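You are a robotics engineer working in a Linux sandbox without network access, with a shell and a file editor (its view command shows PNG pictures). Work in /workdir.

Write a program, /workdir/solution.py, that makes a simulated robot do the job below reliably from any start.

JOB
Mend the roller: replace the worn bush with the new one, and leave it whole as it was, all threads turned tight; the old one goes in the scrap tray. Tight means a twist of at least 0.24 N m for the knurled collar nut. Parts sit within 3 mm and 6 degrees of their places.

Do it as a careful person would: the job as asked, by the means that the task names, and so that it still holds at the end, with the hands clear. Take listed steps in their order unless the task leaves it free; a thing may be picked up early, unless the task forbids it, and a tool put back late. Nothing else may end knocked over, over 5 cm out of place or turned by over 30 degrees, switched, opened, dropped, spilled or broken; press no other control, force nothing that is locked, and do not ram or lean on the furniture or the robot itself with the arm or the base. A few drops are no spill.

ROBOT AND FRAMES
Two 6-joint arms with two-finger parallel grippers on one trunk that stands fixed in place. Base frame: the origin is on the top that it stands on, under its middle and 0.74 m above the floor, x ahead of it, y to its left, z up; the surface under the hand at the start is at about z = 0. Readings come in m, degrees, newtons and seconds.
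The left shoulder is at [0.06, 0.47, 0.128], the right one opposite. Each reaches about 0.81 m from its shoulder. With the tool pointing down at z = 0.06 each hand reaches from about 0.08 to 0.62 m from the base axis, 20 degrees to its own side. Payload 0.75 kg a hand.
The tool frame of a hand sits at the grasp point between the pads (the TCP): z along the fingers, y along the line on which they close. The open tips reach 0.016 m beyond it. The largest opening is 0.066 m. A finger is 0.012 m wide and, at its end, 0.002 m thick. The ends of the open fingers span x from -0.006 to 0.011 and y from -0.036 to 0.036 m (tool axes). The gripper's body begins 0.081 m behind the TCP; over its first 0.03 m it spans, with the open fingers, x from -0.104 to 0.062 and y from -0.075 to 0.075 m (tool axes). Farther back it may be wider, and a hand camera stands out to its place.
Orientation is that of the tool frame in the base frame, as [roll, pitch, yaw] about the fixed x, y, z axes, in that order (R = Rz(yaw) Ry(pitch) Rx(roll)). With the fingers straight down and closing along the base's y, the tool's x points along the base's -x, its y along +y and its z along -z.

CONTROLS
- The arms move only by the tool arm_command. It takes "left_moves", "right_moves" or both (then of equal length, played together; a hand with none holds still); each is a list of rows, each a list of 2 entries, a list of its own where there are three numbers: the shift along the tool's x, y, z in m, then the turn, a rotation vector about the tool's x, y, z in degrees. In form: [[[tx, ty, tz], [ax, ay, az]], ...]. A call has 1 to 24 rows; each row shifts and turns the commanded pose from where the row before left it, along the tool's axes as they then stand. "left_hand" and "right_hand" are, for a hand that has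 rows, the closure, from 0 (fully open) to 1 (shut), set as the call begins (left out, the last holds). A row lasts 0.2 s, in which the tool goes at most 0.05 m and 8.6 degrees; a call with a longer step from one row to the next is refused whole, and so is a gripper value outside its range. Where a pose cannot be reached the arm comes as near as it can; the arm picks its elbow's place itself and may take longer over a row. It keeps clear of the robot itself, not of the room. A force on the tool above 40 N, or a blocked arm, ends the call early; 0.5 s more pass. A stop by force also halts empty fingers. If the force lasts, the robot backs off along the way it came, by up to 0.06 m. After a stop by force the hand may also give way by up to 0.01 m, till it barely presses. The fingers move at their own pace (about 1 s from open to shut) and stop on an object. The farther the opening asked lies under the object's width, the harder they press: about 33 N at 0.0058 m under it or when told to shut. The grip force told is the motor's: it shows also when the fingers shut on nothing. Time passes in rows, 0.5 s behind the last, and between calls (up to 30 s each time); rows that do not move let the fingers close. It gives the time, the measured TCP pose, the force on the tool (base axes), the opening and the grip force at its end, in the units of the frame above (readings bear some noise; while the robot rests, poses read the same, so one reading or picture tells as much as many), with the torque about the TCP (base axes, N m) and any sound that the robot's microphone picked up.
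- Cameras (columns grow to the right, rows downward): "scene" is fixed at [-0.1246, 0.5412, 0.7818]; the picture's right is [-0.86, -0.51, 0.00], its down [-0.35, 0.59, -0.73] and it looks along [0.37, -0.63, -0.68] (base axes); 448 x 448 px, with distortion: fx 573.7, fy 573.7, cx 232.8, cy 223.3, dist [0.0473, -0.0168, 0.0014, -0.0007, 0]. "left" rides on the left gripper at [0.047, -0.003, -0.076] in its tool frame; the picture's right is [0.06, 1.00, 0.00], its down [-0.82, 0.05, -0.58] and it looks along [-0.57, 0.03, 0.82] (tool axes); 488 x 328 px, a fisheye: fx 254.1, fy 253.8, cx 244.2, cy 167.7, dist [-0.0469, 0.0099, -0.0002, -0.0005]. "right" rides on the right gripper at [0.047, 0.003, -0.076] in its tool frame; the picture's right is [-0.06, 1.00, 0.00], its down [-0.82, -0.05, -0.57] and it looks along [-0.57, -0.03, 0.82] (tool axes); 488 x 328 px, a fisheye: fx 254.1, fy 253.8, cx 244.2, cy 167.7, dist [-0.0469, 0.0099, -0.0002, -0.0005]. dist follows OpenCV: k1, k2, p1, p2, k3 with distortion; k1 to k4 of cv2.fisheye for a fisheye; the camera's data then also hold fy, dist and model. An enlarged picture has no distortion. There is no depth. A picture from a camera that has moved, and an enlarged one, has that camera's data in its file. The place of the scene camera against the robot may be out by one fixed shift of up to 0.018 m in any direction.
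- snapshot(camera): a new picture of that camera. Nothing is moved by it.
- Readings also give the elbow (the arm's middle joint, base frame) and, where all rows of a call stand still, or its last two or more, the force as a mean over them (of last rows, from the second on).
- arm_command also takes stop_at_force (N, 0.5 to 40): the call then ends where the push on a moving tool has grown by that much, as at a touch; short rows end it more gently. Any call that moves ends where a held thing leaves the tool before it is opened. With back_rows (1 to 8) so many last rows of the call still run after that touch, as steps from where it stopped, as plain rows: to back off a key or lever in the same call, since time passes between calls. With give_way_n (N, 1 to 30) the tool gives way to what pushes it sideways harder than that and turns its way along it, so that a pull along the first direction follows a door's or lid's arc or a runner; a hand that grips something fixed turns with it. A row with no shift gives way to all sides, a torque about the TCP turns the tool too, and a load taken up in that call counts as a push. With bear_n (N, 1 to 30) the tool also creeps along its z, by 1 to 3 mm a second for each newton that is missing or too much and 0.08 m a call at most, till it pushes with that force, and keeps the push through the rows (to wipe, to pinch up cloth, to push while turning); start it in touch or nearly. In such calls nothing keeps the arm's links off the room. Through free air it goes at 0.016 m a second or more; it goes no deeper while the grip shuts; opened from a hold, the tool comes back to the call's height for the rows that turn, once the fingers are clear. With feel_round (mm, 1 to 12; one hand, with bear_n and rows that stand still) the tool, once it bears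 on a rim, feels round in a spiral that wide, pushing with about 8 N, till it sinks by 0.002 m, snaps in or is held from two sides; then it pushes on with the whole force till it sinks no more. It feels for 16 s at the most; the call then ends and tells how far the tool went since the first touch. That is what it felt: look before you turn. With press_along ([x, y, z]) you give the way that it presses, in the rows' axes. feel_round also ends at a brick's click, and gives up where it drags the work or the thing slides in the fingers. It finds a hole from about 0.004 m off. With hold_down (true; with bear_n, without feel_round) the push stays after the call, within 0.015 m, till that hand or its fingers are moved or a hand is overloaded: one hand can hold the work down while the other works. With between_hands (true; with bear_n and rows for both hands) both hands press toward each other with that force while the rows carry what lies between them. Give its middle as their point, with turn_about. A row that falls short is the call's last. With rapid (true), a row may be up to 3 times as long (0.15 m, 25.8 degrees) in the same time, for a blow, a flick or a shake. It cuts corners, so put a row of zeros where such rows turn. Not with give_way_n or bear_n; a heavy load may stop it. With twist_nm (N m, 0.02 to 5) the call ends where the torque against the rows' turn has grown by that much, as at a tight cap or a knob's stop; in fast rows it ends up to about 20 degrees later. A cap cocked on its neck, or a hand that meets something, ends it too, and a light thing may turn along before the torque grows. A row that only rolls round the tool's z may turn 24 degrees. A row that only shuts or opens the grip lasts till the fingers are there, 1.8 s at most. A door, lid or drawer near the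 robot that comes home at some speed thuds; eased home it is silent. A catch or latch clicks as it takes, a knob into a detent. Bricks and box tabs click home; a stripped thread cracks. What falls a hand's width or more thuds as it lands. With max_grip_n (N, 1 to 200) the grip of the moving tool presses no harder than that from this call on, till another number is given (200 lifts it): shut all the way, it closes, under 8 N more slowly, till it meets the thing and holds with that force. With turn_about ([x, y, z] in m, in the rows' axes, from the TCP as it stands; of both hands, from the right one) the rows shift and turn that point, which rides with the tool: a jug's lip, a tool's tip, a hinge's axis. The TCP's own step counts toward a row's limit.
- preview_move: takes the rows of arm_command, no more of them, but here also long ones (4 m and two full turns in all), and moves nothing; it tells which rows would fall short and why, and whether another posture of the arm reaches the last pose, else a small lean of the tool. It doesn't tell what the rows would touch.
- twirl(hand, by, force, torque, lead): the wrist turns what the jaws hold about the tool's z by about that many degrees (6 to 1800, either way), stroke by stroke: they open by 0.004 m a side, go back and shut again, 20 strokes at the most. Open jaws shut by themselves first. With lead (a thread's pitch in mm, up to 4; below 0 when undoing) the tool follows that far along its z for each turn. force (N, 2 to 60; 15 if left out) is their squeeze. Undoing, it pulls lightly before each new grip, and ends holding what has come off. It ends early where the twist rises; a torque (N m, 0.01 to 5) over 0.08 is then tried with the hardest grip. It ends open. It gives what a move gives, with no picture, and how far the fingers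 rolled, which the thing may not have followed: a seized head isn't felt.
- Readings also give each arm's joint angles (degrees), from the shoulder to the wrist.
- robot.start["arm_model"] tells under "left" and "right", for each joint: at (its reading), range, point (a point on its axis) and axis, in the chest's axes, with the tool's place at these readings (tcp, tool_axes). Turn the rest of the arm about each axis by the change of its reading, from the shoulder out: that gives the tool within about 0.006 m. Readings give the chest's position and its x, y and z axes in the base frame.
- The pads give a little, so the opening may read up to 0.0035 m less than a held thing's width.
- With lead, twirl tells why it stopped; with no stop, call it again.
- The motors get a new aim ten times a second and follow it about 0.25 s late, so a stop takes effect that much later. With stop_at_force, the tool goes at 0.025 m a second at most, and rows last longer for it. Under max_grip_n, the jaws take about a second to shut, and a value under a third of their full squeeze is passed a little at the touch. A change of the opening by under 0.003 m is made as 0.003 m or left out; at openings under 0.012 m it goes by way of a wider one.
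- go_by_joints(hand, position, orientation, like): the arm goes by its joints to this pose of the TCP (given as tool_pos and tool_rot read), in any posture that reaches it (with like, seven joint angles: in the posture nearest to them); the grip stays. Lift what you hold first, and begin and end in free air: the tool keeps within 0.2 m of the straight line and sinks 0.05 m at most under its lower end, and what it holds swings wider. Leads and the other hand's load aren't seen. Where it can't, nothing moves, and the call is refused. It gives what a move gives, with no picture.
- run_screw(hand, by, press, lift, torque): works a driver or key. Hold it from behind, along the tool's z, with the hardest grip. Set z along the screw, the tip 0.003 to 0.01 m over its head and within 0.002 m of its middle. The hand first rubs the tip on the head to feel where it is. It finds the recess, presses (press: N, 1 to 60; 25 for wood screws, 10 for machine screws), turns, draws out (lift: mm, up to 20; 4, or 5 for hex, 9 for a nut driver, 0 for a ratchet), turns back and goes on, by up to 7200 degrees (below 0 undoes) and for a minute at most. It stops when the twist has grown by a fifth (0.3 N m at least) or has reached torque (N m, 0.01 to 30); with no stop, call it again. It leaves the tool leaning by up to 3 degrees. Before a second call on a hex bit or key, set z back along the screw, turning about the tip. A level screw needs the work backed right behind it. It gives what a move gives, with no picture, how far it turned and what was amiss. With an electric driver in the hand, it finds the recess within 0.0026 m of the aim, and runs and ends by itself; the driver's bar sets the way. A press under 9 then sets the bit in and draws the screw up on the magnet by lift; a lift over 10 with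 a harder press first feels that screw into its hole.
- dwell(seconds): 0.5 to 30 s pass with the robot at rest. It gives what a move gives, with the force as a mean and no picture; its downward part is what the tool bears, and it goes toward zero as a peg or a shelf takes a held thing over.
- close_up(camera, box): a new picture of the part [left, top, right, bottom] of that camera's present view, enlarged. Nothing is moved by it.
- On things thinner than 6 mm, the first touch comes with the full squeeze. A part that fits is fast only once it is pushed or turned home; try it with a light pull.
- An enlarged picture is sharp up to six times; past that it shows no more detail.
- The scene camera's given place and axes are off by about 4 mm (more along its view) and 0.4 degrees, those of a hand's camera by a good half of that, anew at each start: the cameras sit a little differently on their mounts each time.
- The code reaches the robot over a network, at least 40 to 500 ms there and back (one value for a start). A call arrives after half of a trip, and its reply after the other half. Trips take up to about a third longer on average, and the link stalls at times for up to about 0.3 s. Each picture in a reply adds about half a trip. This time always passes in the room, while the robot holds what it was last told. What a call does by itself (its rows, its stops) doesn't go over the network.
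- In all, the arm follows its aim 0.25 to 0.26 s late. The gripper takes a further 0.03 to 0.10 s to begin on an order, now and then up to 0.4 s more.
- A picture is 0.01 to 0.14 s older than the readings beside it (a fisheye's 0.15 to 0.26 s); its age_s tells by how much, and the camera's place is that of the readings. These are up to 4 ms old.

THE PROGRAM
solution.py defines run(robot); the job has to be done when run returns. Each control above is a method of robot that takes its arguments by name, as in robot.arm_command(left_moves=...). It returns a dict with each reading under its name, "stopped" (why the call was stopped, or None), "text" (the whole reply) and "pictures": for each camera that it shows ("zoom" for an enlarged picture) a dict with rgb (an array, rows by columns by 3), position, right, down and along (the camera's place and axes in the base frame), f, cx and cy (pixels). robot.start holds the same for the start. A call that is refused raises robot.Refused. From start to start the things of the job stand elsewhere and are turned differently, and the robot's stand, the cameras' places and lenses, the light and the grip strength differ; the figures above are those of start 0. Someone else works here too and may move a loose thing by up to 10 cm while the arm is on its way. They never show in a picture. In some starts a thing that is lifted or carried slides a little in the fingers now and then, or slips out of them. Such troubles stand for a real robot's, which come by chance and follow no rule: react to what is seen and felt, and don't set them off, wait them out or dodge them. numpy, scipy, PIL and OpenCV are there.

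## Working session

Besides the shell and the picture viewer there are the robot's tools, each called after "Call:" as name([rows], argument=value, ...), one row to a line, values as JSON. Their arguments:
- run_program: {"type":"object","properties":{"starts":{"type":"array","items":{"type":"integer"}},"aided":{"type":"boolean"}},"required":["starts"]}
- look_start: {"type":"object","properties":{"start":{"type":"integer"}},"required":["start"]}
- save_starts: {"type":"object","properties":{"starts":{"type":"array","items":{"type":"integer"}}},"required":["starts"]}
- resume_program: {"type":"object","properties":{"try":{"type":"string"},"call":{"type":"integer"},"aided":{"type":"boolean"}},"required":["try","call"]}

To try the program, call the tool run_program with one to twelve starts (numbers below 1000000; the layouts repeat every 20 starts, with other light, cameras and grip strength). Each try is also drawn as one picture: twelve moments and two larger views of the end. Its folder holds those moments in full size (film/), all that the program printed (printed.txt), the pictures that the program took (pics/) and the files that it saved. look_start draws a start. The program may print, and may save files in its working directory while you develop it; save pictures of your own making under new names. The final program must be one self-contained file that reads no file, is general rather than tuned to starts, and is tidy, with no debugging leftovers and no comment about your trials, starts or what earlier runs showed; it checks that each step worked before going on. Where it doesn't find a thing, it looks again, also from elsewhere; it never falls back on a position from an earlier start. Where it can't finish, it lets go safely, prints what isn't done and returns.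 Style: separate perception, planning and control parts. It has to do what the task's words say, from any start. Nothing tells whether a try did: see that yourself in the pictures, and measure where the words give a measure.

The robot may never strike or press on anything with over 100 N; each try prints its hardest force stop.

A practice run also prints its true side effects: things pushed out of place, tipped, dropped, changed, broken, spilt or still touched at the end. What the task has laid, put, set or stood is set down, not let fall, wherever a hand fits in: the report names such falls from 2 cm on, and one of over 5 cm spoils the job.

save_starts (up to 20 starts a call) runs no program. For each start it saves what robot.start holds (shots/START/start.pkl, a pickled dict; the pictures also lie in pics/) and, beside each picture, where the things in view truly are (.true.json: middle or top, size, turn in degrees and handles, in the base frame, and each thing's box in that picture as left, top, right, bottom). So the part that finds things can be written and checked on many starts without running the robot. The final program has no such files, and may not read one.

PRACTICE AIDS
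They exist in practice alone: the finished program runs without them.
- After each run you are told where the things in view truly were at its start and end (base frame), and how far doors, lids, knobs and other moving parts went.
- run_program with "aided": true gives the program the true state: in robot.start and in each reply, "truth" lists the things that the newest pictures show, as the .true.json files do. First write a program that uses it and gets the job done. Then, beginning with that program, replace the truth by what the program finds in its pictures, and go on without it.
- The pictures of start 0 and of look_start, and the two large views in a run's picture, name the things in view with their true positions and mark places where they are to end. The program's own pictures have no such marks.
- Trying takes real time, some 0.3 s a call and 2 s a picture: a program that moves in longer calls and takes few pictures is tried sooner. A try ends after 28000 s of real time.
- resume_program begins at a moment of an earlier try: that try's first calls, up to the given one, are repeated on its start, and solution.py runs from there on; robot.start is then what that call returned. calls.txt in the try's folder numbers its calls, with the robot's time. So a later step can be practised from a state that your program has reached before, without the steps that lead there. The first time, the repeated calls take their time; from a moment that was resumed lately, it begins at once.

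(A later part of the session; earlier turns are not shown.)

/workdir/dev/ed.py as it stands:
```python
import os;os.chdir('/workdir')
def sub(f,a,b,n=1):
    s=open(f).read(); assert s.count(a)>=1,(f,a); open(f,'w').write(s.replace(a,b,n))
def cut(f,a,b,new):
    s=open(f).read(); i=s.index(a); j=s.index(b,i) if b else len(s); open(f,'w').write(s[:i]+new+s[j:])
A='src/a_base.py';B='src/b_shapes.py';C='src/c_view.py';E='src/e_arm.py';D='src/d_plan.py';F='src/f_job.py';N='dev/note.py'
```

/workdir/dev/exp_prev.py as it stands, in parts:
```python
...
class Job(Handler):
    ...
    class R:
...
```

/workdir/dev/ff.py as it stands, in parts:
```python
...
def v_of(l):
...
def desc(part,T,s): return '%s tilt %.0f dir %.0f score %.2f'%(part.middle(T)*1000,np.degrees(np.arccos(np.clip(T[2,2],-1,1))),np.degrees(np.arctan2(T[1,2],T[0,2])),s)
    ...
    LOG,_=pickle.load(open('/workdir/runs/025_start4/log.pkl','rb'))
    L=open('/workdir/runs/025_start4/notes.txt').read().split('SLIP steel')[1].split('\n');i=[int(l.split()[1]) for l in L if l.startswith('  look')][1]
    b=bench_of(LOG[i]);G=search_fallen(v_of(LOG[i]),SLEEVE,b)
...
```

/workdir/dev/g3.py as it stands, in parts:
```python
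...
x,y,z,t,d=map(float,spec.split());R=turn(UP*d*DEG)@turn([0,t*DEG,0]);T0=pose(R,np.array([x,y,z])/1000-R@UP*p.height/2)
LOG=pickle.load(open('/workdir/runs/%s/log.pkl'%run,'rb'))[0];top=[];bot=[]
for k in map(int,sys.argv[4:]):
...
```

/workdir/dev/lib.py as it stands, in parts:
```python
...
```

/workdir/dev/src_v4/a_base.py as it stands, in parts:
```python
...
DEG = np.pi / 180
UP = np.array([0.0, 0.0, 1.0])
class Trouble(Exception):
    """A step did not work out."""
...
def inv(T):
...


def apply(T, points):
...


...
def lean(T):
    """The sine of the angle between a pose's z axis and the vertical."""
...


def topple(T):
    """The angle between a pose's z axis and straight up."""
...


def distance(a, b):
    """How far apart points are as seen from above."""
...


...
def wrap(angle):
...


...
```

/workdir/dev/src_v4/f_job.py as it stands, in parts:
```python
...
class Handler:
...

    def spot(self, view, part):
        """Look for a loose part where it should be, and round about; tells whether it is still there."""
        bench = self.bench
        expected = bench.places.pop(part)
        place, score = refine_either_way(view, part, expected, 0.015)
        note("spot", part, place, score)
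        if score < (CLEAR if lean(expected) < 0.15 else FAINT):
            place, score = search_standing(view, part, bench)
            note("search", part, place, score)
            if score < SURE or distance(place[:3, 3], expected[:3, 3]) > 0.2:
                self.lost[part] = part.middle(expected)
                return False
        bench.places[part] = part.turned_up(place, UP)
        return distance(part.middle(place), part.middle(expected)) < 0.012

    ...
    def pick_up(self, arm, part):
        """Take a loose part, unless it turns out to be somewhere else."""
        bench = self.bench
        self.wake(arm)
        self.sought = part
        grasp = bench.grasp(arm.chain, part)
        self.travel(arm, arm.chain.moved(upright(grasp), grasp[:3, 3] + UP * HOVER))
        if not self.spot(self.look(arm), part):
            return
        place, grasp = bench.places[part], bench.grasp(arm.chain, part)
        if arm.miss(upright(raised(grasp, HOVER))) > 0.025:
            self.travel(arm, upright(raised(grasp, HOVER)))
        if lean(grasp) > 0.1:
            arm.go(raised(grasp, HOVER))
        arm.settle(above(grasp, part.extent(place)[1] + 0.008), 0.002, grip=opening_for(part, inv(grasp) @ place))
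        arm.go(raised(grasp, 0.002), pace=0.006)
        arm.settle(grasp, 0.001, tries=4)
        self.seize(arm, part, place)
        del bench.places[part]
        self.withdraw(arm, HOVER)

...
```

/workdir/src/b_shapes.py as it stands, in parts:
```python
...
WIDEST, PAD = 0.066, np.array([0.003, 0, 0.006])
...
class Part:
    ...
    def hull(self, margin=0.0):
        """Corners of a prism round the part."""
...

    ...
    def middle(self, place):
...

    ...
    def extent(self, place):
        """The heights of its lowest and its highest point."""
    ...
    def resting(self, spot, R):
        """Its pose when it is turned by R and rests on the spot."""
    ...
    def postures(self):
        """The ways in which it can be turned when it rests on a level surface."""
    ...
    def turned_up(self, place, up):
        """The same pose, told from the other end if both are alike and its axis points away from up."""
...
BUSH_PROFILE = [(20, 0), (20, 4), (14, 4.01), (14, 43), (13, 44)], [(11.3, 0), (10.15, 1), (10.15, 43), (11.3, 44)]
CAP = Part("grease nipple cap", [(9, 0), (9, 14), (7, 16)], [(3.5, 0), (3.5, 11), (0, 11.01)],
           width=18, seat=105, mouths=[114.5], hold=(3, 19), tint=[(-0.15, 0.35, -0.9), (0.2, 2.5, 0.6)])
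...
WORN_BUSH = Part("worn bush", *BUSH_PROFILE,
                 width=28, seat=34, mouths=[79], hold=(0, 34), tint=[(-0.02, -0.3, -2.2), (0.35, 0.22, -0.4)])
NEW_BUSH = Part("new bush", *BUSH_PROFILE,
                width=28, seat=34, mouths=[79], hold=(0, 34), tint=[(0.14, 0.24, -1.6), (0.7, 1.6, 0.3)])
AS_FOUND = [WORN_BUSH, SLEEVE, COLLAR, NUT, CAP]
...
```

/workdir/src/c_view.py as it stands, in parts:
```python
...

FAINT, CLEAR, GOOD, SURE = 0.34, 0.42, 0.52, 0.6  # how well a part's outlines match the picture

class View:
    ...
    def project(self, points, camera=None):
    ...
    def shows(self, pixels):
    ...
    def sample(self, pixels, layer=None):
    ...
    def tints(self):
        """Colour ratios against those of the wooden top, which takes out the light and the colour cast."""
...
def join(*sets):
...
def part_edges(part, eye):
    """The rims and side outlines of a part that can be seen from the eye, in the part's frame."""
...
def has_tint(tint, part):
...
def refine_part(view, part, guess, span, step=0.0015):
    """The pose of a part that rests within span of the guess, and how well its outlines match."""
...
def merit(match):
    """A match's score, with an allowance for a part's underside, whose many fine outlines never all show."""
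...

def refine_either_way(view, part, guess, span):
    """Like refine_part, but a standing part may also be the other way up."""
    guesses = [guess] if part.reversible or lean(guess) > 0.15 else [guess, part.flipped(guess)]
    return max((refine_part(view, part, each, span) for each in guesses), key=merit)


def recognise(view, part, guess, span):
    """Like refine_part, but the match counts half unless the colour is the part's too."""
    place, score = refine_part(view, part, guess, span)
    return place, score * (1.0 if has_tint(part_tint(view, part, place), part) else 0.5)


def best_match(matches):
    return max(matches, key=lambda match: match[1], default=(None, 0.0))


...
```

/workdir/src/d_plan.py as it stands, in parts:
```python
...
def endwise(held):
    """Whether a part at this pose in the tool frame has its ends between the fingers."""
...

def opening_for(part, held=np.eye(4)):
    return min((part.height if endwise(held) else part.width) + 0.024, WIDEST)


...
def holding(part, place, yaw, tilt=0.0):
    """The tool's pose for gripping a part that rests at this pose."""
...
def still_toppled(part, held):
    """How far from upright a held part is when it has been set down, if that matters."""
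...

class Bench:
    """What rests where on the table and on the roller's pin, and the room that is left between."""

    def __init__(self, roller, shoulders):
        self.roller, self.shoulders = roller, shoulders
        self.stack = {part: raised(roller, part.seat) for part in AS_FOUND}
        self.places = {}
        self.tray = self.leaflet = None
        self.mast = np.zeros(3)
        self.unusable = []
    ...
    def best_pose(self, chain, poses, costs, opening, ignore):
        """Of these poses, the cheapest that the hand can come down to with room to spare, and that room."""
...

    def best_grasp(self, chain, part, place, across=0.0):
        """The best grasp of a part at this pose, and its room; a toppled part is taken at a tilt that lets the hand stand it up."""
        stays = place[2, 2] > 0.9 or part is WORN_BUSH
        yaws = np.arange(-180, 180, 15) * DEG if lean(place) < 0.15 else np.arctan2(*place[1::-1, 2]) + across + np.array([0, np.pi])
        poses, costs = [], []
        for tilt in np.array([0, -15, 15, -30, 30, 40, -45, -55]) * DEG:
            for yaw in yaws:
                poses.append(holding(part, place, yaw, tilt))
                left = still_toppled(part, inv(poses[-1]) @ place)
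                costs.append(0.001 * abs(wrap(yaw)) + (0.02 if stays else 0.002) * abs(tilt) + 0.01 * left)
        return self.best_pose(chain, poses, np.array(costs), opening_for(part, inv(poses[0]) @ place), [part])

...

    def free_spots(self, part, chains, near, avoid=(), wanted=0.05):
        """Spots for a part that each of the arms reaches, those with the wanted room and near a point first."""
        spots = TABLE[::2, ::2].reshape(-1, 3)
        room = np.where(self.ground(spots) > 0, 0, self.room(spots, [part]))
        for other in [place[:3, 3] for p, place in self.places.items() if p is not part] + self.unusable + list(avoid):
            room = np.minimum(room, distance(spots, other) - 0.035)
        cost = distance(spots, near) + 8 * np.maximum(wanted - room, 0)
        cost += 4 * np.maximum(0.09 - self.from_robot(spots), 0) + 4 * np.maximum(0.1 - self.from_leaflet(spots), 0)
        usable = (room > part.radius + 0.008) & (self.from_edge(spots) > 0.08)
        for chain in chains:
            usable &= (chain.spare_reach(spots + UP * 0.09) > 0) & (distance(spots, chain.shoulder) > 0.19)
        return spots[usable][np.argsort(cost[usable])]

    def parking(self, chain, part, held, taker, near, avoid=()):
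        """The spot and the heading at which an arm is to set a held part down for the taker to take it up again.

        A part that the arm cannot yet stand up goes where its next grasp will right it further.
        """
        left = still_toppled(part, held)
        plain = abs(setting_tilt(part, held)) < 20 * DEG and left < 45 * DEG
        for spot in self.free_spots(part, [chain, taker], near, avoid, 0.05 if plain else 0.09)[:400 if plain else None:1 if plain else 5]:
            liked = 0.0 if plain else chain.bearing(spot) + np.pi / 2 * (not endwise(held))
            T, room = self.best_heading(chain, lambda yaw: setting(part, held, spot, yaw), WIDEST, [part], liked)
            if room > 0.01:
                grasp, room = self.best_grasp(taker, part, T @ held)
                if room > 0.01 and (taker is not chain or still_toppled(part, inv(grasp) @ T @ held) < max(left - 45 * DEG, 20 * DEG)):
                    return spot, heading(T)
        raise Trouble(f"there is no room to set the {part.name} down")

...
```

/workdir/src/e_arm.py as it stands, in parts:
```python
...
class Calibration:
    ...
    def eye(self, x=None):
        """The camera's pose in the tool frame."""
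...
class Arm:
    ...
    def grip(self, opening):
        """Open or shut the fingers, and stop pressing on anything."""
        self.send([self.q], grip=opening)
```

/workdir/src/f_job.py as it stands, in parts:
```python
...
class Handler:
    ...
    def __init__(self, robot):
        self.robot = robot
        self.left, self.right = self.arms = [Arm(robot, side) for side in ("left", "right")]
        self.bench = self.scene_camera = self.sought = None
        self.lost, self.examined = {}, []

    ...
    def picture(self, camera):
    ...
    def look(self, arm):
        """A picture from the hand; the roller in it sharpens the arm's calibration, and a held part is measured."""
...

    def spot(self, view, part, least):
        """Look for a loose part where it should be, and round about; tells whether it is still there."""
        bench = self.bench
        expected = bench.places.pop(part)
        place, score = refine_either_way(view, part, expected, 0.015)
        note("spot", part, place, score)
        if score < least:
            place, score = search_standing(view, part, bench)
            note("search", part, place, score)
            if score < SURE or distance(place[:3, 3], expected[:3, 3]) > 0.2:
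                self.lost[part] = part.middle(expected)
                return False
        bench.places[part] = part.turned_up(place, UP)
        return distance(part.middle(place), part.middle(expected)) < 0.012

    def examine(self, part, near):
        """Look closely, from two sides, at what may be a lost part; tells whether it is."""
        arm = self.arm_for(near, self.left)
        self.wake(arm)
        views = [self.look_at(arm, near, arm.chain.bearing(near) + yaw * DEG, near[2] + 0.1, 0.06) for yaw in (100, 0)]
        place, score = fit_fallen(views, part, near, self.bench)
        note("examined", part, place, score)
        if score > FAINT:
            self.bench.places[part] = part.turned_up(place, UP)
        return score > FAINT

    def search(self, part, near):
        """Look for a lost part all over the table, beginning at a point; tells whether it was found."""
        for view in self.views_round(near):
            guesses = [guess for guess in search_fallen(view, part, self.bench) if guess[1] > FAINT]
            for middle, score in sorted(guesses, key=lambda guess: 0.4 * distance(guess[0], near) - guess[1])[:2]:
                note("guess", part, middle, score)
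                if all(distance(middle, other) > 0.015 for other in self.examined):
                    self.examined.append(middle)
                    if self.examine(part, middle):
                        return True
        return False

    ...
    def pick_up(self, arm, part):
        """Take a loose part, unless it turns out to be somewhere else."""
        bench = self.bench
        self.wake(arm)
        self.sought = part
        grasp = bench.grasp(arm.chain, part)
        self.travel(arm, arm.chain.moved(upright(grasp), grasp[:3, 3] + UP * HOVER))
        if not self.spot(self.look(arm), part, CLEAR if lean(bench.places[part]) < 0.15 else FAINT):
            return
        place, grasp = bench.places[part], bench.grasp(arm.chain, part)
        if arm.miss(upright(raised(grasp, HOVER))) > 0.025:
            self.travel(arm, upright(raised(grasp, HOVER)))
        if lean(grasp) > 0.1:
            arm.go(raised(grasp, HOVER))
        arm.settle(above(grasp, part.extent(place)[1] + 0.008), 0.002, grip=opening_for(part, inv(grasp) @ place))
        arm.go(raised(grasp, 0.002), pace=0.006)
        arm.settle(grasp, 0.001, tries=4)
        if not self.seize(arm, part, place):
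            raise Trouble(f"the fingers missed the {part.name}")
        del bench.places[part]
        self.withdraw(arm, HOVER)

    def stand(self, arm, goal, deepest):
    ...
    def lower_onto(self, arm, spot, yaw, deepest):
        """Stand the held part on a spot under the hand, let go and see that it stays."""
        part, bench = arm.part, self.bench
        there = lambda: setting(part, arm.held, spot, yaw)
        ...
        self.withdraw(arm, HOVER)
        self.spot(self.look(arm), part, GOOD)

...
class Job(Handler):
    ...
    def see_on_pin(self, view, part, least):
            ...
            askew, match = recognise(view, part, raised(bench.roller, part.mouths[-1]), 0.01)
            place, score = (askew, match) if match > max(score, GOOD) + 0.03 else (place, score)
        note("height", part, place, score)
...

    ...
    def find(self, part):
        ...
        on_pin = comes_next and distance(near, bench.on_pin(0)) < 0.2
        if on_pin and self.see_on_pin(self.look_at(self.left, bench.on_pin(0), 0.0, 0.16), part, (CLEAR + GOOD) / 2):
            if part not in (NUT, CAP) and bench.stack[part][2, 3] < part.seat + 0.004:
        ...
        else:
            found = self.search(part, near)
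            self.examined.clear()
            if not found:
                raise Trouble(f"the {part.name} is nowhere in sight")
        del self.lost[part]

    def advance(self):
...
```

View /workdir/dev/a.png

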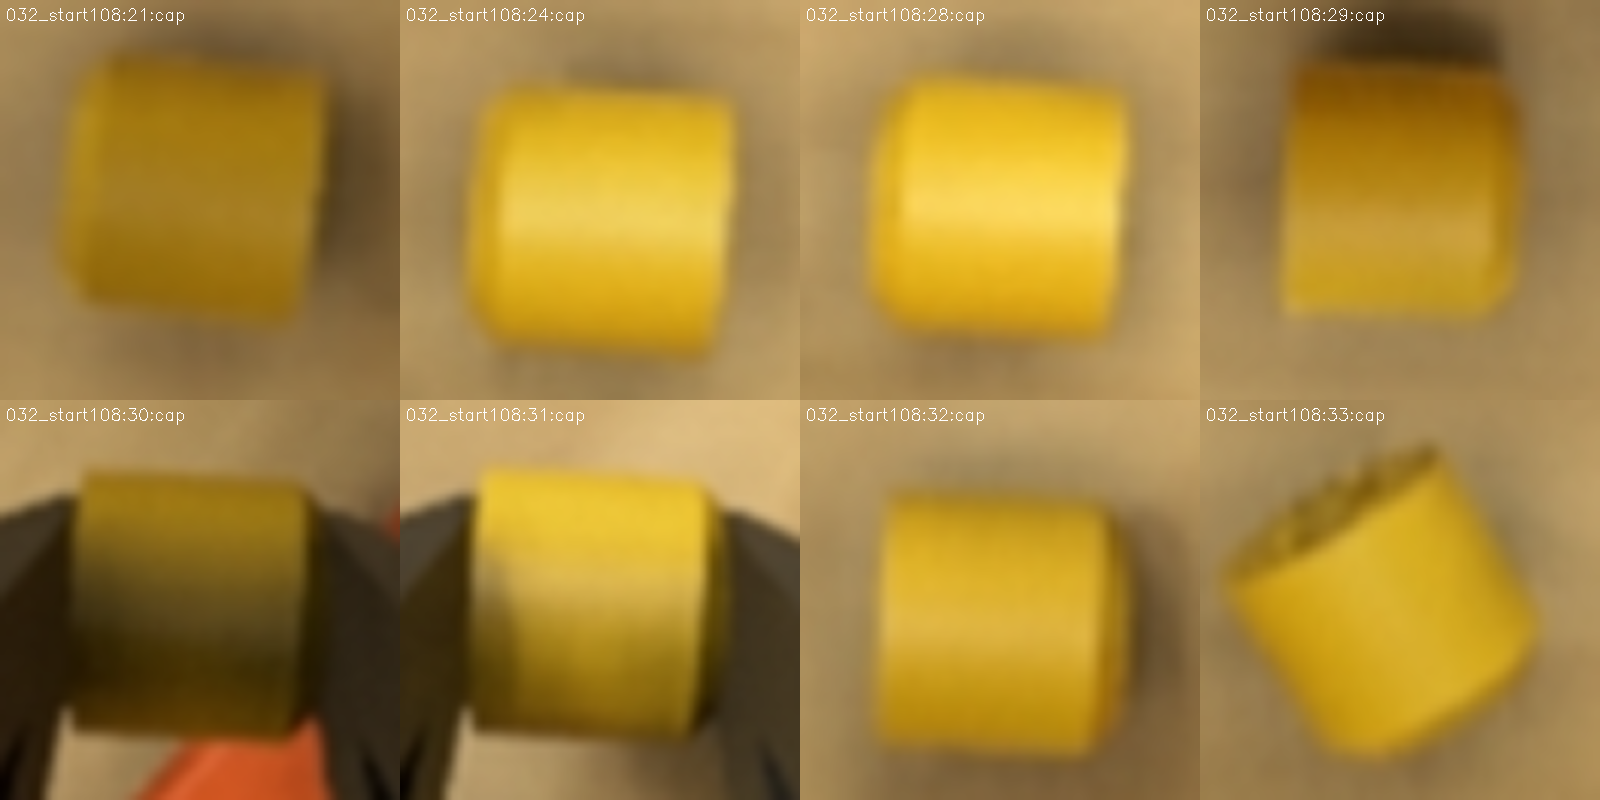

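```bash
cd /workdir/dev; cat > post.py <<'E'
from ff import *
N={p.name:p for p in AS_FOUND+[NEW_BUSH]};ims=[];cache={}
for a in sys.argv[1:]:
    run,k,name=a.split(':');k=int(k);p=[v for n,v in N.items() if n.endswith(name)][0]
    LOG=cache.get(run) or pickle.load(open('/workdir/runs/%s/log.pkl'%run,'rb'))[0];cache[run]=LOG
    l=LOG[k];v=v_of(l);T=next(x['places'][p.name] for x in LOG[k:] if p.name in x['places']);g=p.middle(T)*[1,1,0]
    t=time.time();R=sorted([refine_part(v,p,p.resting(g,R),.012) for R in p.postures()],key=lambda m:-m[1])
    print(a,[(x.get('tilt'),x.get('yaw')) for x in l['truth'] or [] if x['name'].endswith(p.name)],' | '.join(desc(p,*m).split('] ')[1] for m in R[:4]),'%.1fs'%(time.time()-t))
    T=R[0][0];c=v.project(p.middle(T));r=max(20,int(np.abs(v.project(apply(T,p.hull()))-c).max()*1.2))
    im=cv2.resize(cv2.getRectSubPix(np.ascontiguousarray(v.rgb[...,::-1]).astype(np.uint8),(2*r,2*r),tuple(map(float,c))),(300,300),interpolation=cv2.INTER_CUBIC)
    for q in (v.project(apply(T,part_edges(p,(inv(T)@v.camera)[:3,3]).points))-c+r)*300/(2*r): cv2.circle(im,tuple(np.round(q).astype(int).tolist()),1,(255,0,0),-1)
    cv2.putText(im,'%d %.2f'%(k,R[0][1]),(5,20),0,.55,(255,255,255),1);ims.append(im)
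while len(ims)%4: ims.append(ims[0]*0)
cv2.imwrite('a.png',np.vstack([np.hstack(ims[i:i+4]) for i in range(0,len(ims),4)]))
E
python3 post.py $(for k in 19 20 21 24 28 29 32 33; do echo 032_start108:$k:cap; done) $(for k in 9 10 11 21; do echo 032_start112:$k:cap; done)
```

```text
032_start108:19:cap [(90, 84.0)] tilt 90 dir -90 score 0.62 | tilt 90 dir -103 score 0.57 | tilt 90 dir 90 score 0.56 | tilt 90 dir -4 score 0.54 0.6s
032_start108:20:cap [(90, 84.0)] tilt 90 dir -88 score 0.62 | tilt 90 dir -9 score 0.59 | tilt 90 dir -3 score 0.59 | tilt 0 dir 0 score 0.57 0.6s
032_start108:21:cap [(90, 84.0)] tilt 90 dir -17 score 0.59 | tilt 90 dir 174 score 0.58 | tilt 90 dir 175 score 0.57 | tilt 0 dir 0 score 0.55 0.6s
032_start108:24:cap [(90, 180.0)] tilt 0 dir 0 score 0.61 | tilt 90 dir 1 score 0.58 | tilt 90 dir -91 score 0.58 | tilt 90 dir -12 score 0.54 0.6s
032_start108:28:cap [(90, -178.0)] tilt 0 dir 0 score 0.59 | tilt 90 dir -89 score 0.59 | tilt 90 dir 1 score 0.57 | tilt 90 dir -179 score 0.53 0.6s
032_start108:29:cap [(90, -178.0)] tilt 90 dir 102 score 0.61 | tilt 90 dir -89 score 0.60 | tilt 0 dir 0 score 0.58 | tilt 90 dir -96 score 0.57 0.6s
032_start108:32:cap [(90, 124.0)] tilt 90 dir 34 score 0.65 | tilt 90 dir -57 score 0.59 | tilt 90 dir 25 score 0.59 | tilt 0 dir 0 score 0.57 0.4s
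032_start108:33:cap [(90, 124.0)] tilt 90 dir 33 score 0.66 | tilt 90 dir -60 score 0.62 | tilt 90 dir -146 score 0.55 | tilt 90 dir -48 score 0.55 0.3s
032_start112:9:cap [(90, -40.0)] tilt 90 dir 51 score 0.66 | tilt 90 dir 52 score 0.65 | tilt 0 dir 0 score 0.61 | tilt 90 dir -127 score 0.60 0.3s
032_start112:10:cap [(90, -40.0)] tilt 90 dir 51 score 0.65 | tilt 0 dir 0 score 0.59 | tilt 90 dir -120 score 0.53 | tilt 90 dir -30 score 0.52 0.3s
032_start112:11:cap [(90, -40.0)] tilt 90 dir 50 score 0.66 | tilt 90 dir 49 score 0.65 | tilt 0 dir 0 score 0.60 | tilt 90 dir -40 score 0.57 0.3s
032_start112:21:cap [(90, -40.0)] tilt 90 dir 49 score 0.64 | tilt 90 dir 50 score 0.64 | tilt 0 dir 0 score 0.59 | tilt 90 dir -42 score 0.57 0.3s
```

View /workdir/dev/a.png

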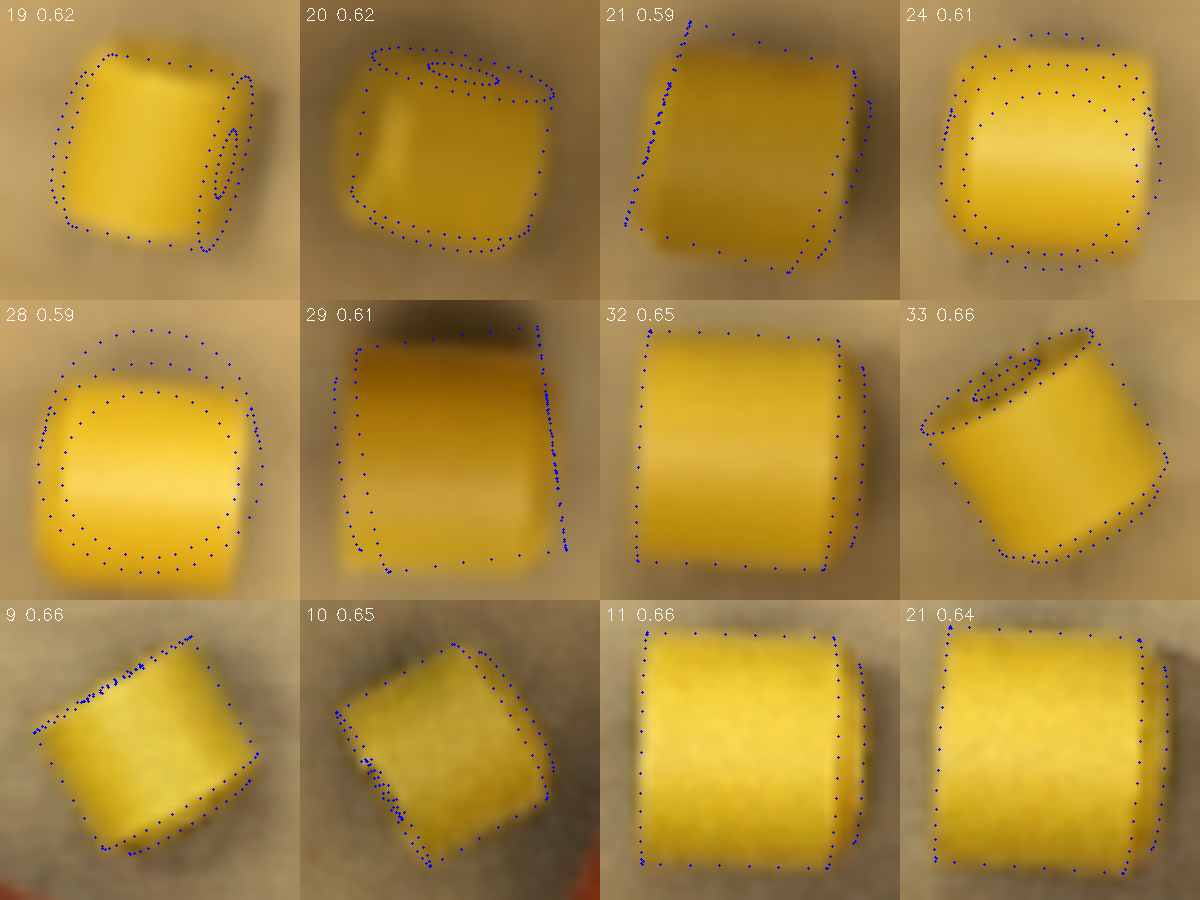

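```bash
cd /workdir/dev; cat > capset.py <<'E'
from ff import *
import re
# collect views that show a loose cap near the hand, with true axis
out=[]
for f in sorted(glob.glob('/workdir/runs/03[0-9]_start*/log.pkl')):
    LOG=pickle.load(open(f,'rb'))[0];L=open(f.replace('log.pkl','notes.txt')).read().split('\n')
    for j,line_ in enumerate(L):
        m=re.match(r'  (spot|examined) grease nipple cap \D*?\[(.*?)\]',line_)
        if not m: continue
        I=[int(l.split()[1]) for l in L[:j] if l.startswith('  look')][-(2 if m[1]=='examined' else 1):]
        t=[x for x in LOG[I[-1]]['truth'] or [] if x['name'].endswith('cap')]
        if not t: continue
        p=np.array(m[2].split(),float)/1000
        if m[1]=='spot':
            a=re.findall(r'array\(\[(.*?)\]',line_.replace(',',''))
            if len(a)>1: p=p+0.008*np.array(a[1].split(),float)
        out.append(dict(run=f.split('/')[-2],I=I,L=[LOG[i] for i in I],p=p,t=t[0]))
pickle.dump(out,open('capset.pkl','wb'));print(len(out));print(out[-1]['t'])
for o in out: print(o['run'][:3],o['I'],o['t']['tilt'],end='; ')
E
sed -i "s/m\[2\].split()/m[2].replace(',',' ').split()/" capset.py; python3 capset.py
```

```text
86
{'name': 'grease nipple cap', 'centre': [0.086, 0.157, 0.008], 'size': [0.018, 0.018, 0.016], 'yaw': 105.0, 'tilt': 0, 'foot_top_z': [0.0, 0.016]}
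030 [11, 12] 90; 030 [89] 90; 030 [9] 0; 030 [100] 0; 030 [9] 0; 030 [9] 0; 030 [9] 0; 030 [9] 0; 030 [97] 0; 031 [9, 10] 0; 031 [11] 0; 031 [16, 17] 18; 031 [18] 18; 031 [21] 0; 031 [22] 0; 031 [25] 0; 031 [9, 10] 180; 031 [11] 180; 031 [14] 90; 031 [15] 90; 031 [18] 0; 031 [19] 0; 031 [22, 23] 0; 031 [24] 0; 031 [27] 0; 031 [9, 10] 90; 031 [11] 90; 031 [14, 15] 90; 031 [16] 90; 031 [19] 90; 031 [20] 90; 031 [23] 0; 031 [24] 0; 031 [27, 28] 134; 031 [29] 134; 031 [32] 180; 031 [33] 180; 031 [36] 90; 031 [37] 90; 032 [9, 10] 90; 032 [11] 90; 032 [14] 90; 032 [15] 90; 032 [18] 180; 032 [19] 180; 032 [22] 90; 032 [23] 90; 032 [26] 0; 032 [27] 0; 032 [30, 31] 180; 032 [32] 180; 032 [35] 90; 032 [36] 90; 032 [39] 0; 032 [40] 0; 032 [43] 0; 032 [9, 10] 87; 032 [11] 87; 032 [14] 0; 032 [15] 0; 032 [19, 20] 90; 032 [21] 90; 032 [24] 90; 032 [25] 90; 032 [28] 90; 032 [29] 90; 032 [32] 90; 032 [33] 90; 032 [36] 90; 032 [9, 10] 90; 032 [11] 90; 032 [14, 15] 90; 032 [16] 90; 032 [19, 20] 90; 032 [21] 90; 032 [24] 90; 032 [25] 90; 032 [28] 0; 032 [29] 0; 032 [32, 33] 180; 032 [34] 180; 032 [37] 90; 032 [38] 90; 032 [41] 0; 032 [42] 0; 032 [45] 0; 
```

```bash
cd /workdir/dev; cat > capt.py <<'E'
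from ff import *
cv2.setNumThreads(1)
S=pickle.load(open('capset.pkl','rb'));p=CAP
def overlap(view,part,place,layer):
    c=view.project(part.middle(place));hull=cv2.convexHull(view.project(apply(place,part.skin)).astype(np.float32))[:,0]
    r=np.linalg.norm(hull-c,axis=1).max()*1.4;n=96
    m=np.zeros((n,n),np.uint8);cv2.fillConvexPoly(m,np.round(((hull-c)/r*n/2+n/2)*16).astype(np.int32),1,shift=4)
    px=(np.stack(np.meshgrid(np.arange(n),np.arange(n)),-1)-n/2)*2*r/n+c
    col=view.sample(px,layer)*view.shows(px);m=m*view.shows(px)
    return np.minimum(m,col).sum()/max(np.maximum(m,col).sum(),1)
def right(T,t):
    tilt=topple(T)/DEG
    if abs(tilt-t['tilt'])>25: return False
    return t['tilt']<25 or t['tilt']>155 or abs(np.sin(np.arctan2(T[1,2],T[0,2])-(t['yaw']+90)*DEG))<0.35
rows=[]
for o in S:
    if 5<o['t']['tilt']<85 or 95<o['t']['tilt']<175: continue
    for l in o['L']:
        v=v_of(l);g=o['p']*[1,1,0]
        R=[refine_part(v,p,p.resting(g,R),.012) for R in p.postures()]
        y=v.tints[...,1]
        res=[]
        for th in(0.35,0.5,0.65):
            layer=np.float32(np.clip((y-th)/0.2+0.5,0,1)*(v.tints[...,0]<0.2))
            res.append([overlap(v,p,T,layer) for T,s in R])
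        ok=np.array([right(T,o['t']) for T,s in R]);rows.append((o['t']['tilt'],ok,np.array([s for T,s in R]),np.array(res)))
pickle.dump(rows,open('capt.pkl','wb'))
for k in range(3):
  for w in(0,0.5,1,2,4):
    m=np.array([((s+w*r[k])[ok].max() if ok.any() else -9)-(s+w*r[k])[~ok].max() for t,ok,s,r in rows]);T=np.array([r[0] for r in rows])
    print(k,w,[(int((m[sel]<0).sum()),int(sel.sum()),np.round(np.percentile(m[sel],[10,50])/(1+w),2).tolist()) for sel in(T<10,abs(T-90)<10,T>170)])
print('IoU true',np.percentile([r[1][ok].max() for t,ok,s,r in rows if ok.any()],[0,10,50,90]),'wrong',np.percentile([r[1][~ok].max() for t,ok,s,r in rows],[0,10,50,90]))
E
time python3 capt.py
```

```text
0 0 [(0, 33, [0.21, 0.24]), (14, 50, [-0.03, 0.03]), (6, 13, [-0.04, 0.02])]
0 0.5 [(0, 33, [0.13, 0.15]), (5, 50, [0.0, 0.05]), (5, 13, [-0.03, 0.01])]
0 1 [(0, 33, [0.09, 0.11]), (3, 50, [0.01, 0.05]), (5, 13, [-0.02, 0.02])]
0 2 [(0, 33, [0.05, 0.07]), (1, 50, [0.02, 0.05]), (3, 13, [-0.01, 0.02])]
0 4 [(0, 33, [0.02, 0.03]), (1, 50, [0.03, 0.05]), (2, 13, [-0.0, 0.03])]
1 0 [(0, 33, [0.21, 0.24]), (14, 50, [-0.03, 0.03]), (6, 13, [-0.04, 0.02])]
1 0.5 [(0, 33, [0.14, 0.16]), (5, 50, [-0.0, 0.05]), (5, 13, [-0.03, 0.01])]
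1 1 [(0, 33, [0.11, 0.12]), (5, 50, [0.0, 0.04]), (5, 13, [-0.03, 0.01])]
1 2 [(0, 33, [0.07, 0.09]), (4, 50, [0.0, 0.04]), (5, 13, [-0.02, 0.01])]
1 4 [(0, 33, [0.04, 0.05]), (3, 50, [0.01, 0.04]), (7, 13, [-0.01, -0.0])]
2 0 [(0, 33, [0.21, 0.24]), (14, 50, [-0.03, 0.03]), (6, 13, [-0.04, 0.02])]
2 0.5 [(0, 33, [0.15, 0.17]), (12, 50, [-0.01, 0.04]), (6, 13, [-0.03, 0.01])]
2 1 [(0, 33, [0.12, 0.13]), (9, 50, [-0.01, 0.03]), (6, 13, [-0.03, 0.01])]
2 2 [(0, 33, [0.08, 0.1]), (10, 50, [-0.02, 0.03]), (8, 13, [-0.03, -0.0])]
2 4 [(0, 33, [0.06, 0.07]), (13, 50, [-0.02, 0.03]), (11, 13, [-0.02, -0.01])]
IoU true [0.   0.79 0.91 0.92] wrong [0.   0.78 0.89 0.92]
real	0m42.640s
user	0m42.553s
sys	0m0.264s
```

```bash
cd /workdir/dev; python3 post.py 031_start108:9:cap 031_start108:11:cap 031_start112:32:cap 032_start105:18:cap 032_start105:30:cap 032_start105:31:cap 032_start105:32:cap 032_start112:34:cap
```

```text
031_start108:9:cap [(180, -80.0)] tilt 0 dir 0 score 0.81 | tilt 180 dir 0 score 0.77 | tilt 90 dir 104 score 0.54 | tilt 90 dir 143 score 0.53 0.6s
031_start108:11:cap [(180, -80.0)] tilt 180 dir 0 score 0.82 | tilt 0 dir 0 score 0.78 | tilt 90 dir -73 score 0.53 | tilt 90 dir 76 score 0.52 0.6s
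031_start112:32:cap [(180, 35.0)] tilt 180 dir 0 score 0.84 | tilt 0 dir 0 score 0.69 | tilt 90 dir 10 score 0.55 | tilt 90 dir -92 score 0.54 0.6s
032_start105:18:cap [(180, 82.0)] tilt 180 dir 0 score 0.82 | tilt 0 dir 0 score 0.75 | tilt 90 dir 86 score 0.54 | tilt 90 dir 75 score 0.52 0.3s
032_start105:30:cap [(180, 32.0)] tilt 0 dir 0 score 0.84 | tilt 180 dir 0 score 0.76 | tilt 90 dir -57 score 0.53 | tilt 90 dir 64 score 0.53 0.3s
032_start105:31:cap [(180, 32.0)] tilt 0 dir 0 score 0.84 | tilt 180 dir 0 score 0.79 | tilt 90 dir 61 score 0.57 | tilt 90 dir -87 score 0.55 0.3s
032_start105:32:cap [(180, 32.0)] tilt 180 dir 0 score 0.82 | tilt 0 dir 0 score 0.76 | tilt 90 dir 90 score 0.55 | tilt 90 dir -61 score 0.53 0.3s
032_start112:34:cap [(180, -61.0)] tilt 180 dir 0 score 0.81 | tilt 0 dir 0 score 0.75 | tilt 90 dir -72 score 0.56 | tilt 90 dir -58 score 0.51 0.3s
```

View /workdir/dev/a.png

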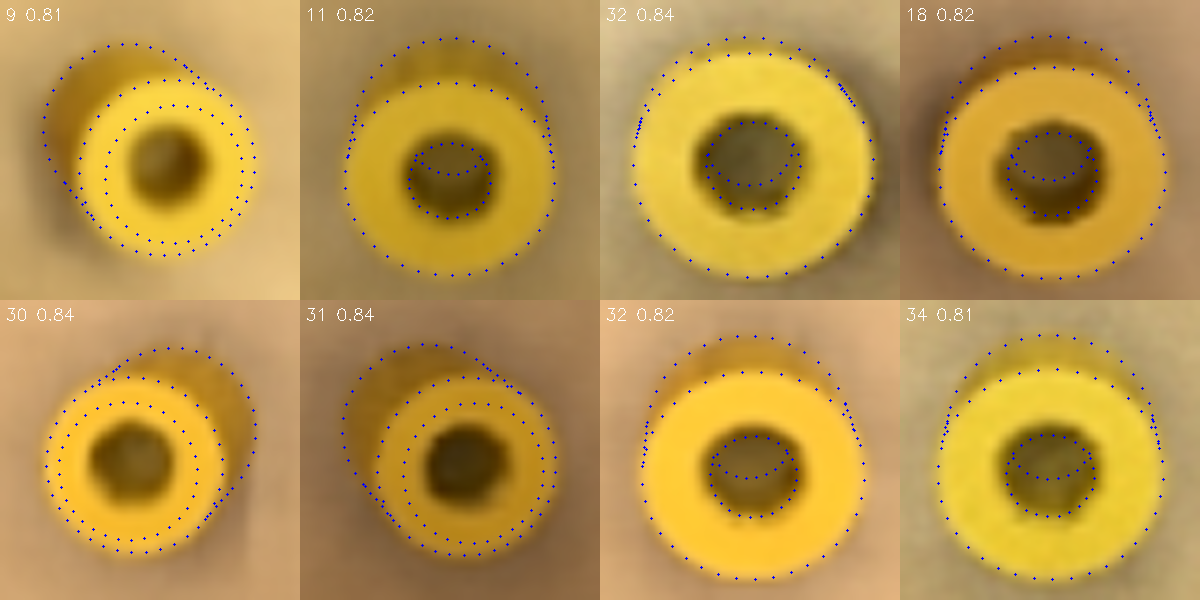

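```bash
cd /workdir; python3 - <<'E'
exec(open('/workdir/dev/ed.py').read())
sub(B,"[(3.5, 0), (3.5, 11), (0, 11.01)]","[(4.2, 0), (4.2, 11), (0, 11.01)]")
E
cd dev; cat > capt2.py <<'E'
src=open('capt.py').read()
src=src.replace("for th in(0.35,0.5,0.65):","for th in(0.15,0.25,0.35):").replace("np.array([s for T,s in R])","np.array([merit(m) for m in R])")
exec(src)
E
python3 capt2.py
```

```text
0 0 [(0, 33, [0.13, 0.16]), (17, 50, [-0.04, 0.03]), (0, 13, [0.06, 0.15])]
0 0.5 [(0, 33, [0.07, 0.1]), (13, 50, [-0.02, 0.02]), (0, 13, [0.04, 0.1])]
0 1 [(0, 33, [0.05, 0.06]), (13, 50, [-0.01, 0.03]), (0, 13, [0.04, 0.08])]
0 2 [(0, 33, [0.02, 0.03]), (12, 50, [-0.01, 0.02]), (0, 13, [0.03, 0.06])]
0 4 [(5, 33, [-0.0, 0.01]), (15, 50, [-0.02, 0.02]), (0, 13, [0.03, 0.04])]
1 0 [(0, 33, [0.13, 0.16]), (17, 50, [-0.04, 0.03]), (0, 13, [0.06, 0.15])]
1 0.5 [(0, 33, [0.08, 0.1]), (9, 50, [-0.01, 0.04]), (0, 13, [0.05, 0.11])]
1 1 [(0, 33, [0.05, 0.06]), (5, 50, [0.0, 0.04]), (0, 13, [0.04, 0.09])]
1 2 [(0, 33, [0.02, 0.03]), (2, 50, [0.01, 0.04]), (0, 13, [0.04, 0.07])]
1 4 [(4, 33, [-0.0, 0.01]), (2, 50, [0.01, 0.04]), (0, 13, [0.03, 0.05])]
2 0 [(0, 33, [0.13, 0.16]), (17, 50, [-0.04, 0.03]), (0, 13, [0.06, 0.15])]
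2 0.5 [(0, 33, [0.08, 0.1]), (6, 50, [-0.02, 0.05]), (0, 13, [0.05, 0.11])]
2 1 [(0, 33, [0.05, 0.07]), (5, 50, [0.0, 0.05]), (0, 13, [0.04, 0.09])]
2 2 [(0, 33, [0.03, 0.04]), (2, 50, [0.02, 0.05]), (0, 13, [0.03, 0.07])]
2 4 [(0, 33, [0.01, 0.02]), (2, 50, [0.03, 0.05]), (0, 13, [0.02, 0.05])]
IoU true [0.   0.86 0.91 0.93] wrong [0.   0.82 0.89 0.94]
```

```bash
cd /workdir; python3 - <<'E'
exec(open('/workdir/dev/ed.py').read())
cut(C,"def refine_either_way(","def recognise(","")
sub(C,'''def best_match(matches):''','''def colour_overlap(view, part, place):
    """How well a convex part's shape and the patch of its colour cover each other in the picture."""
    hull = cv2.convexHull(view.project(apply(place, part.skin)).astype(np.float32))[:, 0]
    corner, step = hull.min(0) - 5, (np.ptp(hull, axis=0).max() + 10) / 128
    pixels = corner + step * np.indices((128, 128)).T
    shape = cv2.fillConvexPoly(np.zeros((128, 128), np.uint8), np.round((hull - corner) / step).astype(np.int32), 1) > 0
    patch, seen = has_tint(view.sample(pixels, view.tints), part), view.shows(pixels)
    return np.sum(shape & patch & seen) / max(np.sum((shape | patch) & seen), 1)


def refine_anyhow(view, part, guess, span):
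    """Like refine_part, but the part may also be turned another way; the squat cap's colour helps to tell which."""
    spot = np.array([*part.middle(guess)[:2], part.extent(guess)[0]])
    others = [recognise(view, part, part.resting(spot, R), span) for R in part.postures()]
    matches = [refine_part(view, part, guess, span)] + [match for match in others if match[1] > CLEAR]
    return max(matches, key=lambda match: merit(match) + (2 * colour_overlap(view, part, match[0]) if part is CAP else 0))


def best_match(matches):''')
sub(F,"refine_either_way(","refine_anyhow(")
sub(D,'''def opening_for(part, held=np.eye(4)):
    return min((part.height if endwise(held) else part.width) + 0.024, WIDEST)
''','''def opening_for(part, held=np.eye(4), spare=0.024):
    return min((part.height if endwise(held) else part.width) + spare, WIDEST)
''')
cut(D,"    def best_grasp(","    def free_spots(",'''    def best_grasp(self, chain, part, place, across=0.0, spare=0.024):
        """The best grasp of a part at this pose; a toppled part is taken at a tilt that lets the hand stand it up."""
        stays = place[2, 2] > 0.9 or part is WORN_BUSH
        yaws = np.arange(-180, 180, 15) * DEG if lean(place) < 0.15 else np.arctan2(*place[1::-1, 2]) + across + np.array([0, np.pi])
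        poses, costs = [], []
        for tilt in np.array([0, -15, 15, -30, 30, 40, -45, -55]) * DEG:
            for yaw in yaws:
                poses.append(holding(part, place, yaw, tilt))
                left = still_toppled(part, inv(poses[-1]) @ place)
                costs.append(0.001 * abs(wrap(yaw)) + (0.02 if stays else 0.002) * abs(tilt) + 0.01 * left)
        opening = opening_for(part, inv(poses[0]) @ place, spare)
        return Grasp(*self.best_pose(chain, poses, np.array(costs), opening, [part]), opening)

    def grasp(self, chain, part):
        """How to take a loose part; where room is short the fingers open less, or take a lying part by its ends."""
        place, grasps = self.places[part], []
        for across in [0.0] + [np.pi / 2] * bool(lean(place) > 0.9):
            for spare in (0.024, 0.016, 0.009):
                grasps.append(self.best_grasp(chain, part, place, across, spare))
                if grasps[-1].room > 0.001:
                    return grasps[-1]
        grasp = max(grasps, key=lambda grasp: grasp.room)
        if grasp.room < -0.018:
            raise Trouble(f"the hand has no room to take the {part.name}")
        return grasp

''')
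sub(D,'''                grasp, room = self.best_grasp(taker, part, T @ held)
''','''                grasp, room, _ = self.best_grasp(taker, part, T @ held)
''')
sub(D,'''class Bench:
''','''Grasp = namedtuple("Grasp", "pose room opening")


class Bench:
''')
sub(F,"        grasp = bench.grasp(arm.chain, part)\n","        grasp = bench.grasp(arm.chain, part).pose\n")
sub(F,"        place, grasp = bench.places[part], bench.grasp(arm.chain, part)\n","        place, (grasp, _, opening) = bench.places[part], bench.grasp(arm.chain, part)\n")
sub(F,"grip=opening_for(part, inv(grasp) @ place))","grip=opening)")
E
cd dev; cat > anyt.py <<'E'
from ff import *
import re
cv2.setNumThreads(1)
N={p.name:p for p in AS_FOUND+[NEW_BUSH]};res=Counter();tt=[]
for f in sorted(glob.glob('/workdir/runs/%s/log.pkl'%sys.argv[1])):
    LOG=pickle.load(open(f,'rb'))[0];L=open(f.replace('log.pkl','notes.txt')).read().split('\n');n=Counter()
    for j,line_ in enumerate(L):
        m=re.match(r'  spot ([a-z ]+?) [\[\(]',line_)
        if not m or not L[j-1].startswith('  look'): continue
        p=N[m[1]];k=int(L[j-1].split()[1]);l=LOG[k];t=[x for x in l['truth'] or [] if x['name'].endswith(p.name)];n[p]+=1
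        if not t or p.name not in l['places'] or n[p]>14: continue
        t=t[0];t0=time.time();T,s=refine_anyhow(v_of(l),p,l['places'][p.name],0.015);tt.append(time.time()-t0)
        tilt=topple(T)/DEG;tr=t['tilt']
        if p.reversible: tilt,tr=min(tilt,180-tilt),min(tr,180-tr)
        ok=abs(tilt-tr)<25 and (tr<25 or tr>155 or p is not CAP or abs(np.sin(np.arctan2(T[1,2],T[0,2])-(t['yaw']+90)*DEG))<0.35)
        res[p.name,round(tr/90),ok]+=1
        if not ok: print(f.split('/')[-2],k,p.name,'true',t['tilt'],t['yaw'],desc(p,T,s),'was',line_.split()[-1])
print(sorted(res.items()),np.mean(tt),max(tt))
E
OMP_NUM_THREADS=1 python3 anyt.py "03[02]_*" & OMP_NUM_THREADS=1 python3 anyt.py "031_*" > /tmp/o2; wait; cat /tmp/o2
```

```text
032_start112 21 grease nipple cap true 90 -40.0 [122.97 203.1    4.85] tilt 90 dir -43 score 0.61 was 0.62
[(('collar nut', 0, True), 21), (('collar nut', 1, True), 10), (('collar nut', 2, True), 4), (('grease nipple cap', 0, True), 18), (('grease nipple cap', 1, np.False_), 1), (('grease nipple cap', 1, np.True_), 23), (('grease nipple cap', 2, True), 4), (('new bush', 0, True), 10), (('new bush', 1, True), 15), (('steel sleeve', 0, True), 8), (('steel sleeve', 1, True), 1), (('thrust collar', 0, True), 20), (('thrust collar', 1, True), 1), (('worn bush', 0, True), 16)] 0.8232717388554623 1.3025133609771729
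031_start112 11 grease nipple cap true 90 109.0 [122.46 213.53   6.99] tilt 77 dir -70 score 0.05 was 0.05
031_start112 29 grease nipple cap true 134 102.0 [ 99.06 164.36  12.06] tilt 90 dir -65 score 0.57 was 0.6
[(('collar nut', 0, True), 5), (('collar nut', 1, True), 19), (('collar nut', 2, True), 1), (('grease nipple cap', 0, True), 11), (('grease nipple cap', 1, np.False_), 2), (('grease nipple cap', 1, np.True_), 7), (('grease nipple cap', 2, True), 3)] 0.9259998748699824 1.2163825035095215
```

```bash
cd /workdir; cat > dev/exam.py <<'E'
import sys,re,glob,numpy as np
F=[];T=[]
for f in [f for p in sys.argv[1:] for f in glob.glob('/workdir/runs/%s/notes.txt'%p)]:
  for l in open(f):
    m=re.search(r'examined ([a-z ]+) \[(.*?)\] tilt (\S+) dir (\S+) (\S+) truth (.*)',l)
    if not m: continue
    n,p,t,d,s,tr=m.groups();p=np.array(p.split(),float);tr=eval(tr)
    e=np.linalg.norm(p-np.array(tr[0][0])*1000) if tr else 999
    (T if e<35 else F).append((float(s),n.split()[-1],p.astype(int).tolist(),t))
print('true',len(T),sorted(T)[:6]);print('false',len(F),sorted(F)[::-1][:10])
E
python3 dev/exam.py "032*"; grep "examined" runs/032_start105/notes.txt | awk '{print $4,$5,$6}' | tr -d '[]' | awk '{printf "(%d,%d) ",$1,$2}'
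```

```text
true 29 [(0.27, 'nut', [380, 438, 18], '90'), (0.31, 'nut', [380, 438, 17], '90'), (0.31, 'nut', [380, 438, 18], '90'), (0.32, 'nut', [380, 437, 18], '90'), (0.35, 'nut', [271, 390, 17], '90'), (0.36, 'nut', [237, 351, 21], '90')]
false 24 [(0.22, 'nut', [348, 225, 47], '90'), (0.18, 'nut', [668, -165, 13], '135'), (0.18, 'nut', [664, -155, 13], '45'), (0.16, 'nut', [667, -160, 13], '135'), (0.16, 'nut', [410, -26, 18], '127'), (0.15, 'nut', [-104, 153, 17], '90'), (0.13, 'nut', [-104, 155, 17], '90'), (0.11, 'nut', [355, 216, 40], '180'), (0.11, 'nut', [-120, 89, 19], '90'), (0.07, 'nut', [668, 371, 13], '135')]
(0,109) (0,253) (71,604) (378,383) (380,438) (-13,-178) (-104,155) (-120,89) (355,216) (658,277) (380,438) (410,-26) (89,-182) (668,-165) (668,-278) (667,-160) (664,-532) (667,-319) (380,437) (539,509) (-2,-103) (-104,153) (-123,-64) (348,225) (660,332) (380,438) (668,371) (665,-180) (668,-304) (664,-155) (665,-310) (380,438) (331,30) (65,239) (218,-40) 
```

```bash
cd /workdir; python3 - <<'E'
exec(open('/workdir/dev/ed.py').read())
sub(F,"    def spot(self, view, part, least):","    def spot(self, view, part):")
sub(F,"        if score < least:\n            place, score = search_standing","        if score < (CLEAR if lean(place) < 0.15 else FAINT):\n            place, score = search_standing")
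sub(F,"self.spot(self.look(arm), part, CLEAR if lean(bench.places[part]) < 0.15 else FAINT)","self.spot(self.look(arm), part)")
sub(F,"self.spot(self.look(arm), part, GOOD)","self.spot(self.look(arm), part)")
sub(C,"FAINT, CLEAR, GOOD, SURE = 0.34, 0.42, 0.52, 0.6  #","POSSIBLE, FAINT, CLEAR, GOOD, SURE = 0.25, 0.34, 0.42, 0.48, 0.6  #")
sub(F,"match > max(score, GOOD) + 0.03","match > max(score + 0.03, (GOOD + SURE) / 2)")
sub(F,"part, (CLEAR + GOOD) / 2):","part, GOOD):")
sub(F,'''        if score > FAINT:
            self.bench.places[part] = part.turned_up(place, UP)
        return score > FAINT
''','''        if score > POSSIBLE:
            self.bench.places[part] = part.turned_up(place, UP)
        return score > POSSIBLE
''')
sub(F,"                if all(distance(middle, other) > 0.015 for other in self.examined):","                if sum(distance(middle, other) < 0.015 for other in self.examined) < 2:")
sub(F,'''        else:
            found = self.search(part, near)
            self.examined.clear()
            if not found:
                raise Trouble(f"the {part.name} is nowhere in sight")
''','''        elif not self.search(part, near):
            self.examined.clear()
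            raise Trouble(f"the {part.name} is nowhere in sight")
''')
sub(F,'''        del bench.places[part]
        self.withdraw''','''        del bench.places[part]
        self.examined.clear()
        self.withdraw''')
E
sed -n '/def find(/,/def advance/p' src/f_job.py; dev/mk.sh
```

```text
    def find(self, part):
        """Look for a part that is not where it was, on the pin and all over the table."""
        bench, near = self.bench, self.lost[part]
        comes_next = part in (AS_FOUND[len(bench.stack) % 5], MENDED[len(bench.stack) % 5])
        on_pin = comes_next and distance(near, bench.on_pin(0)) < 0.2
        if on_pin and self.see_on_pin(self.look_at(self.left, bench.on_pin(0), 0.0, 0.16), part, GOOD):
            if part not in (NUT, CAP) and bench.stack[part][2, 3] < part.seat + 0.004:
                self.home.add(part)
        elif not self.search(part, near):
            self.examined.clear()
            raise Trouble(f"the {part.name} is nowhere in sight")
        del self.lost[part]

    def advance(self):
```

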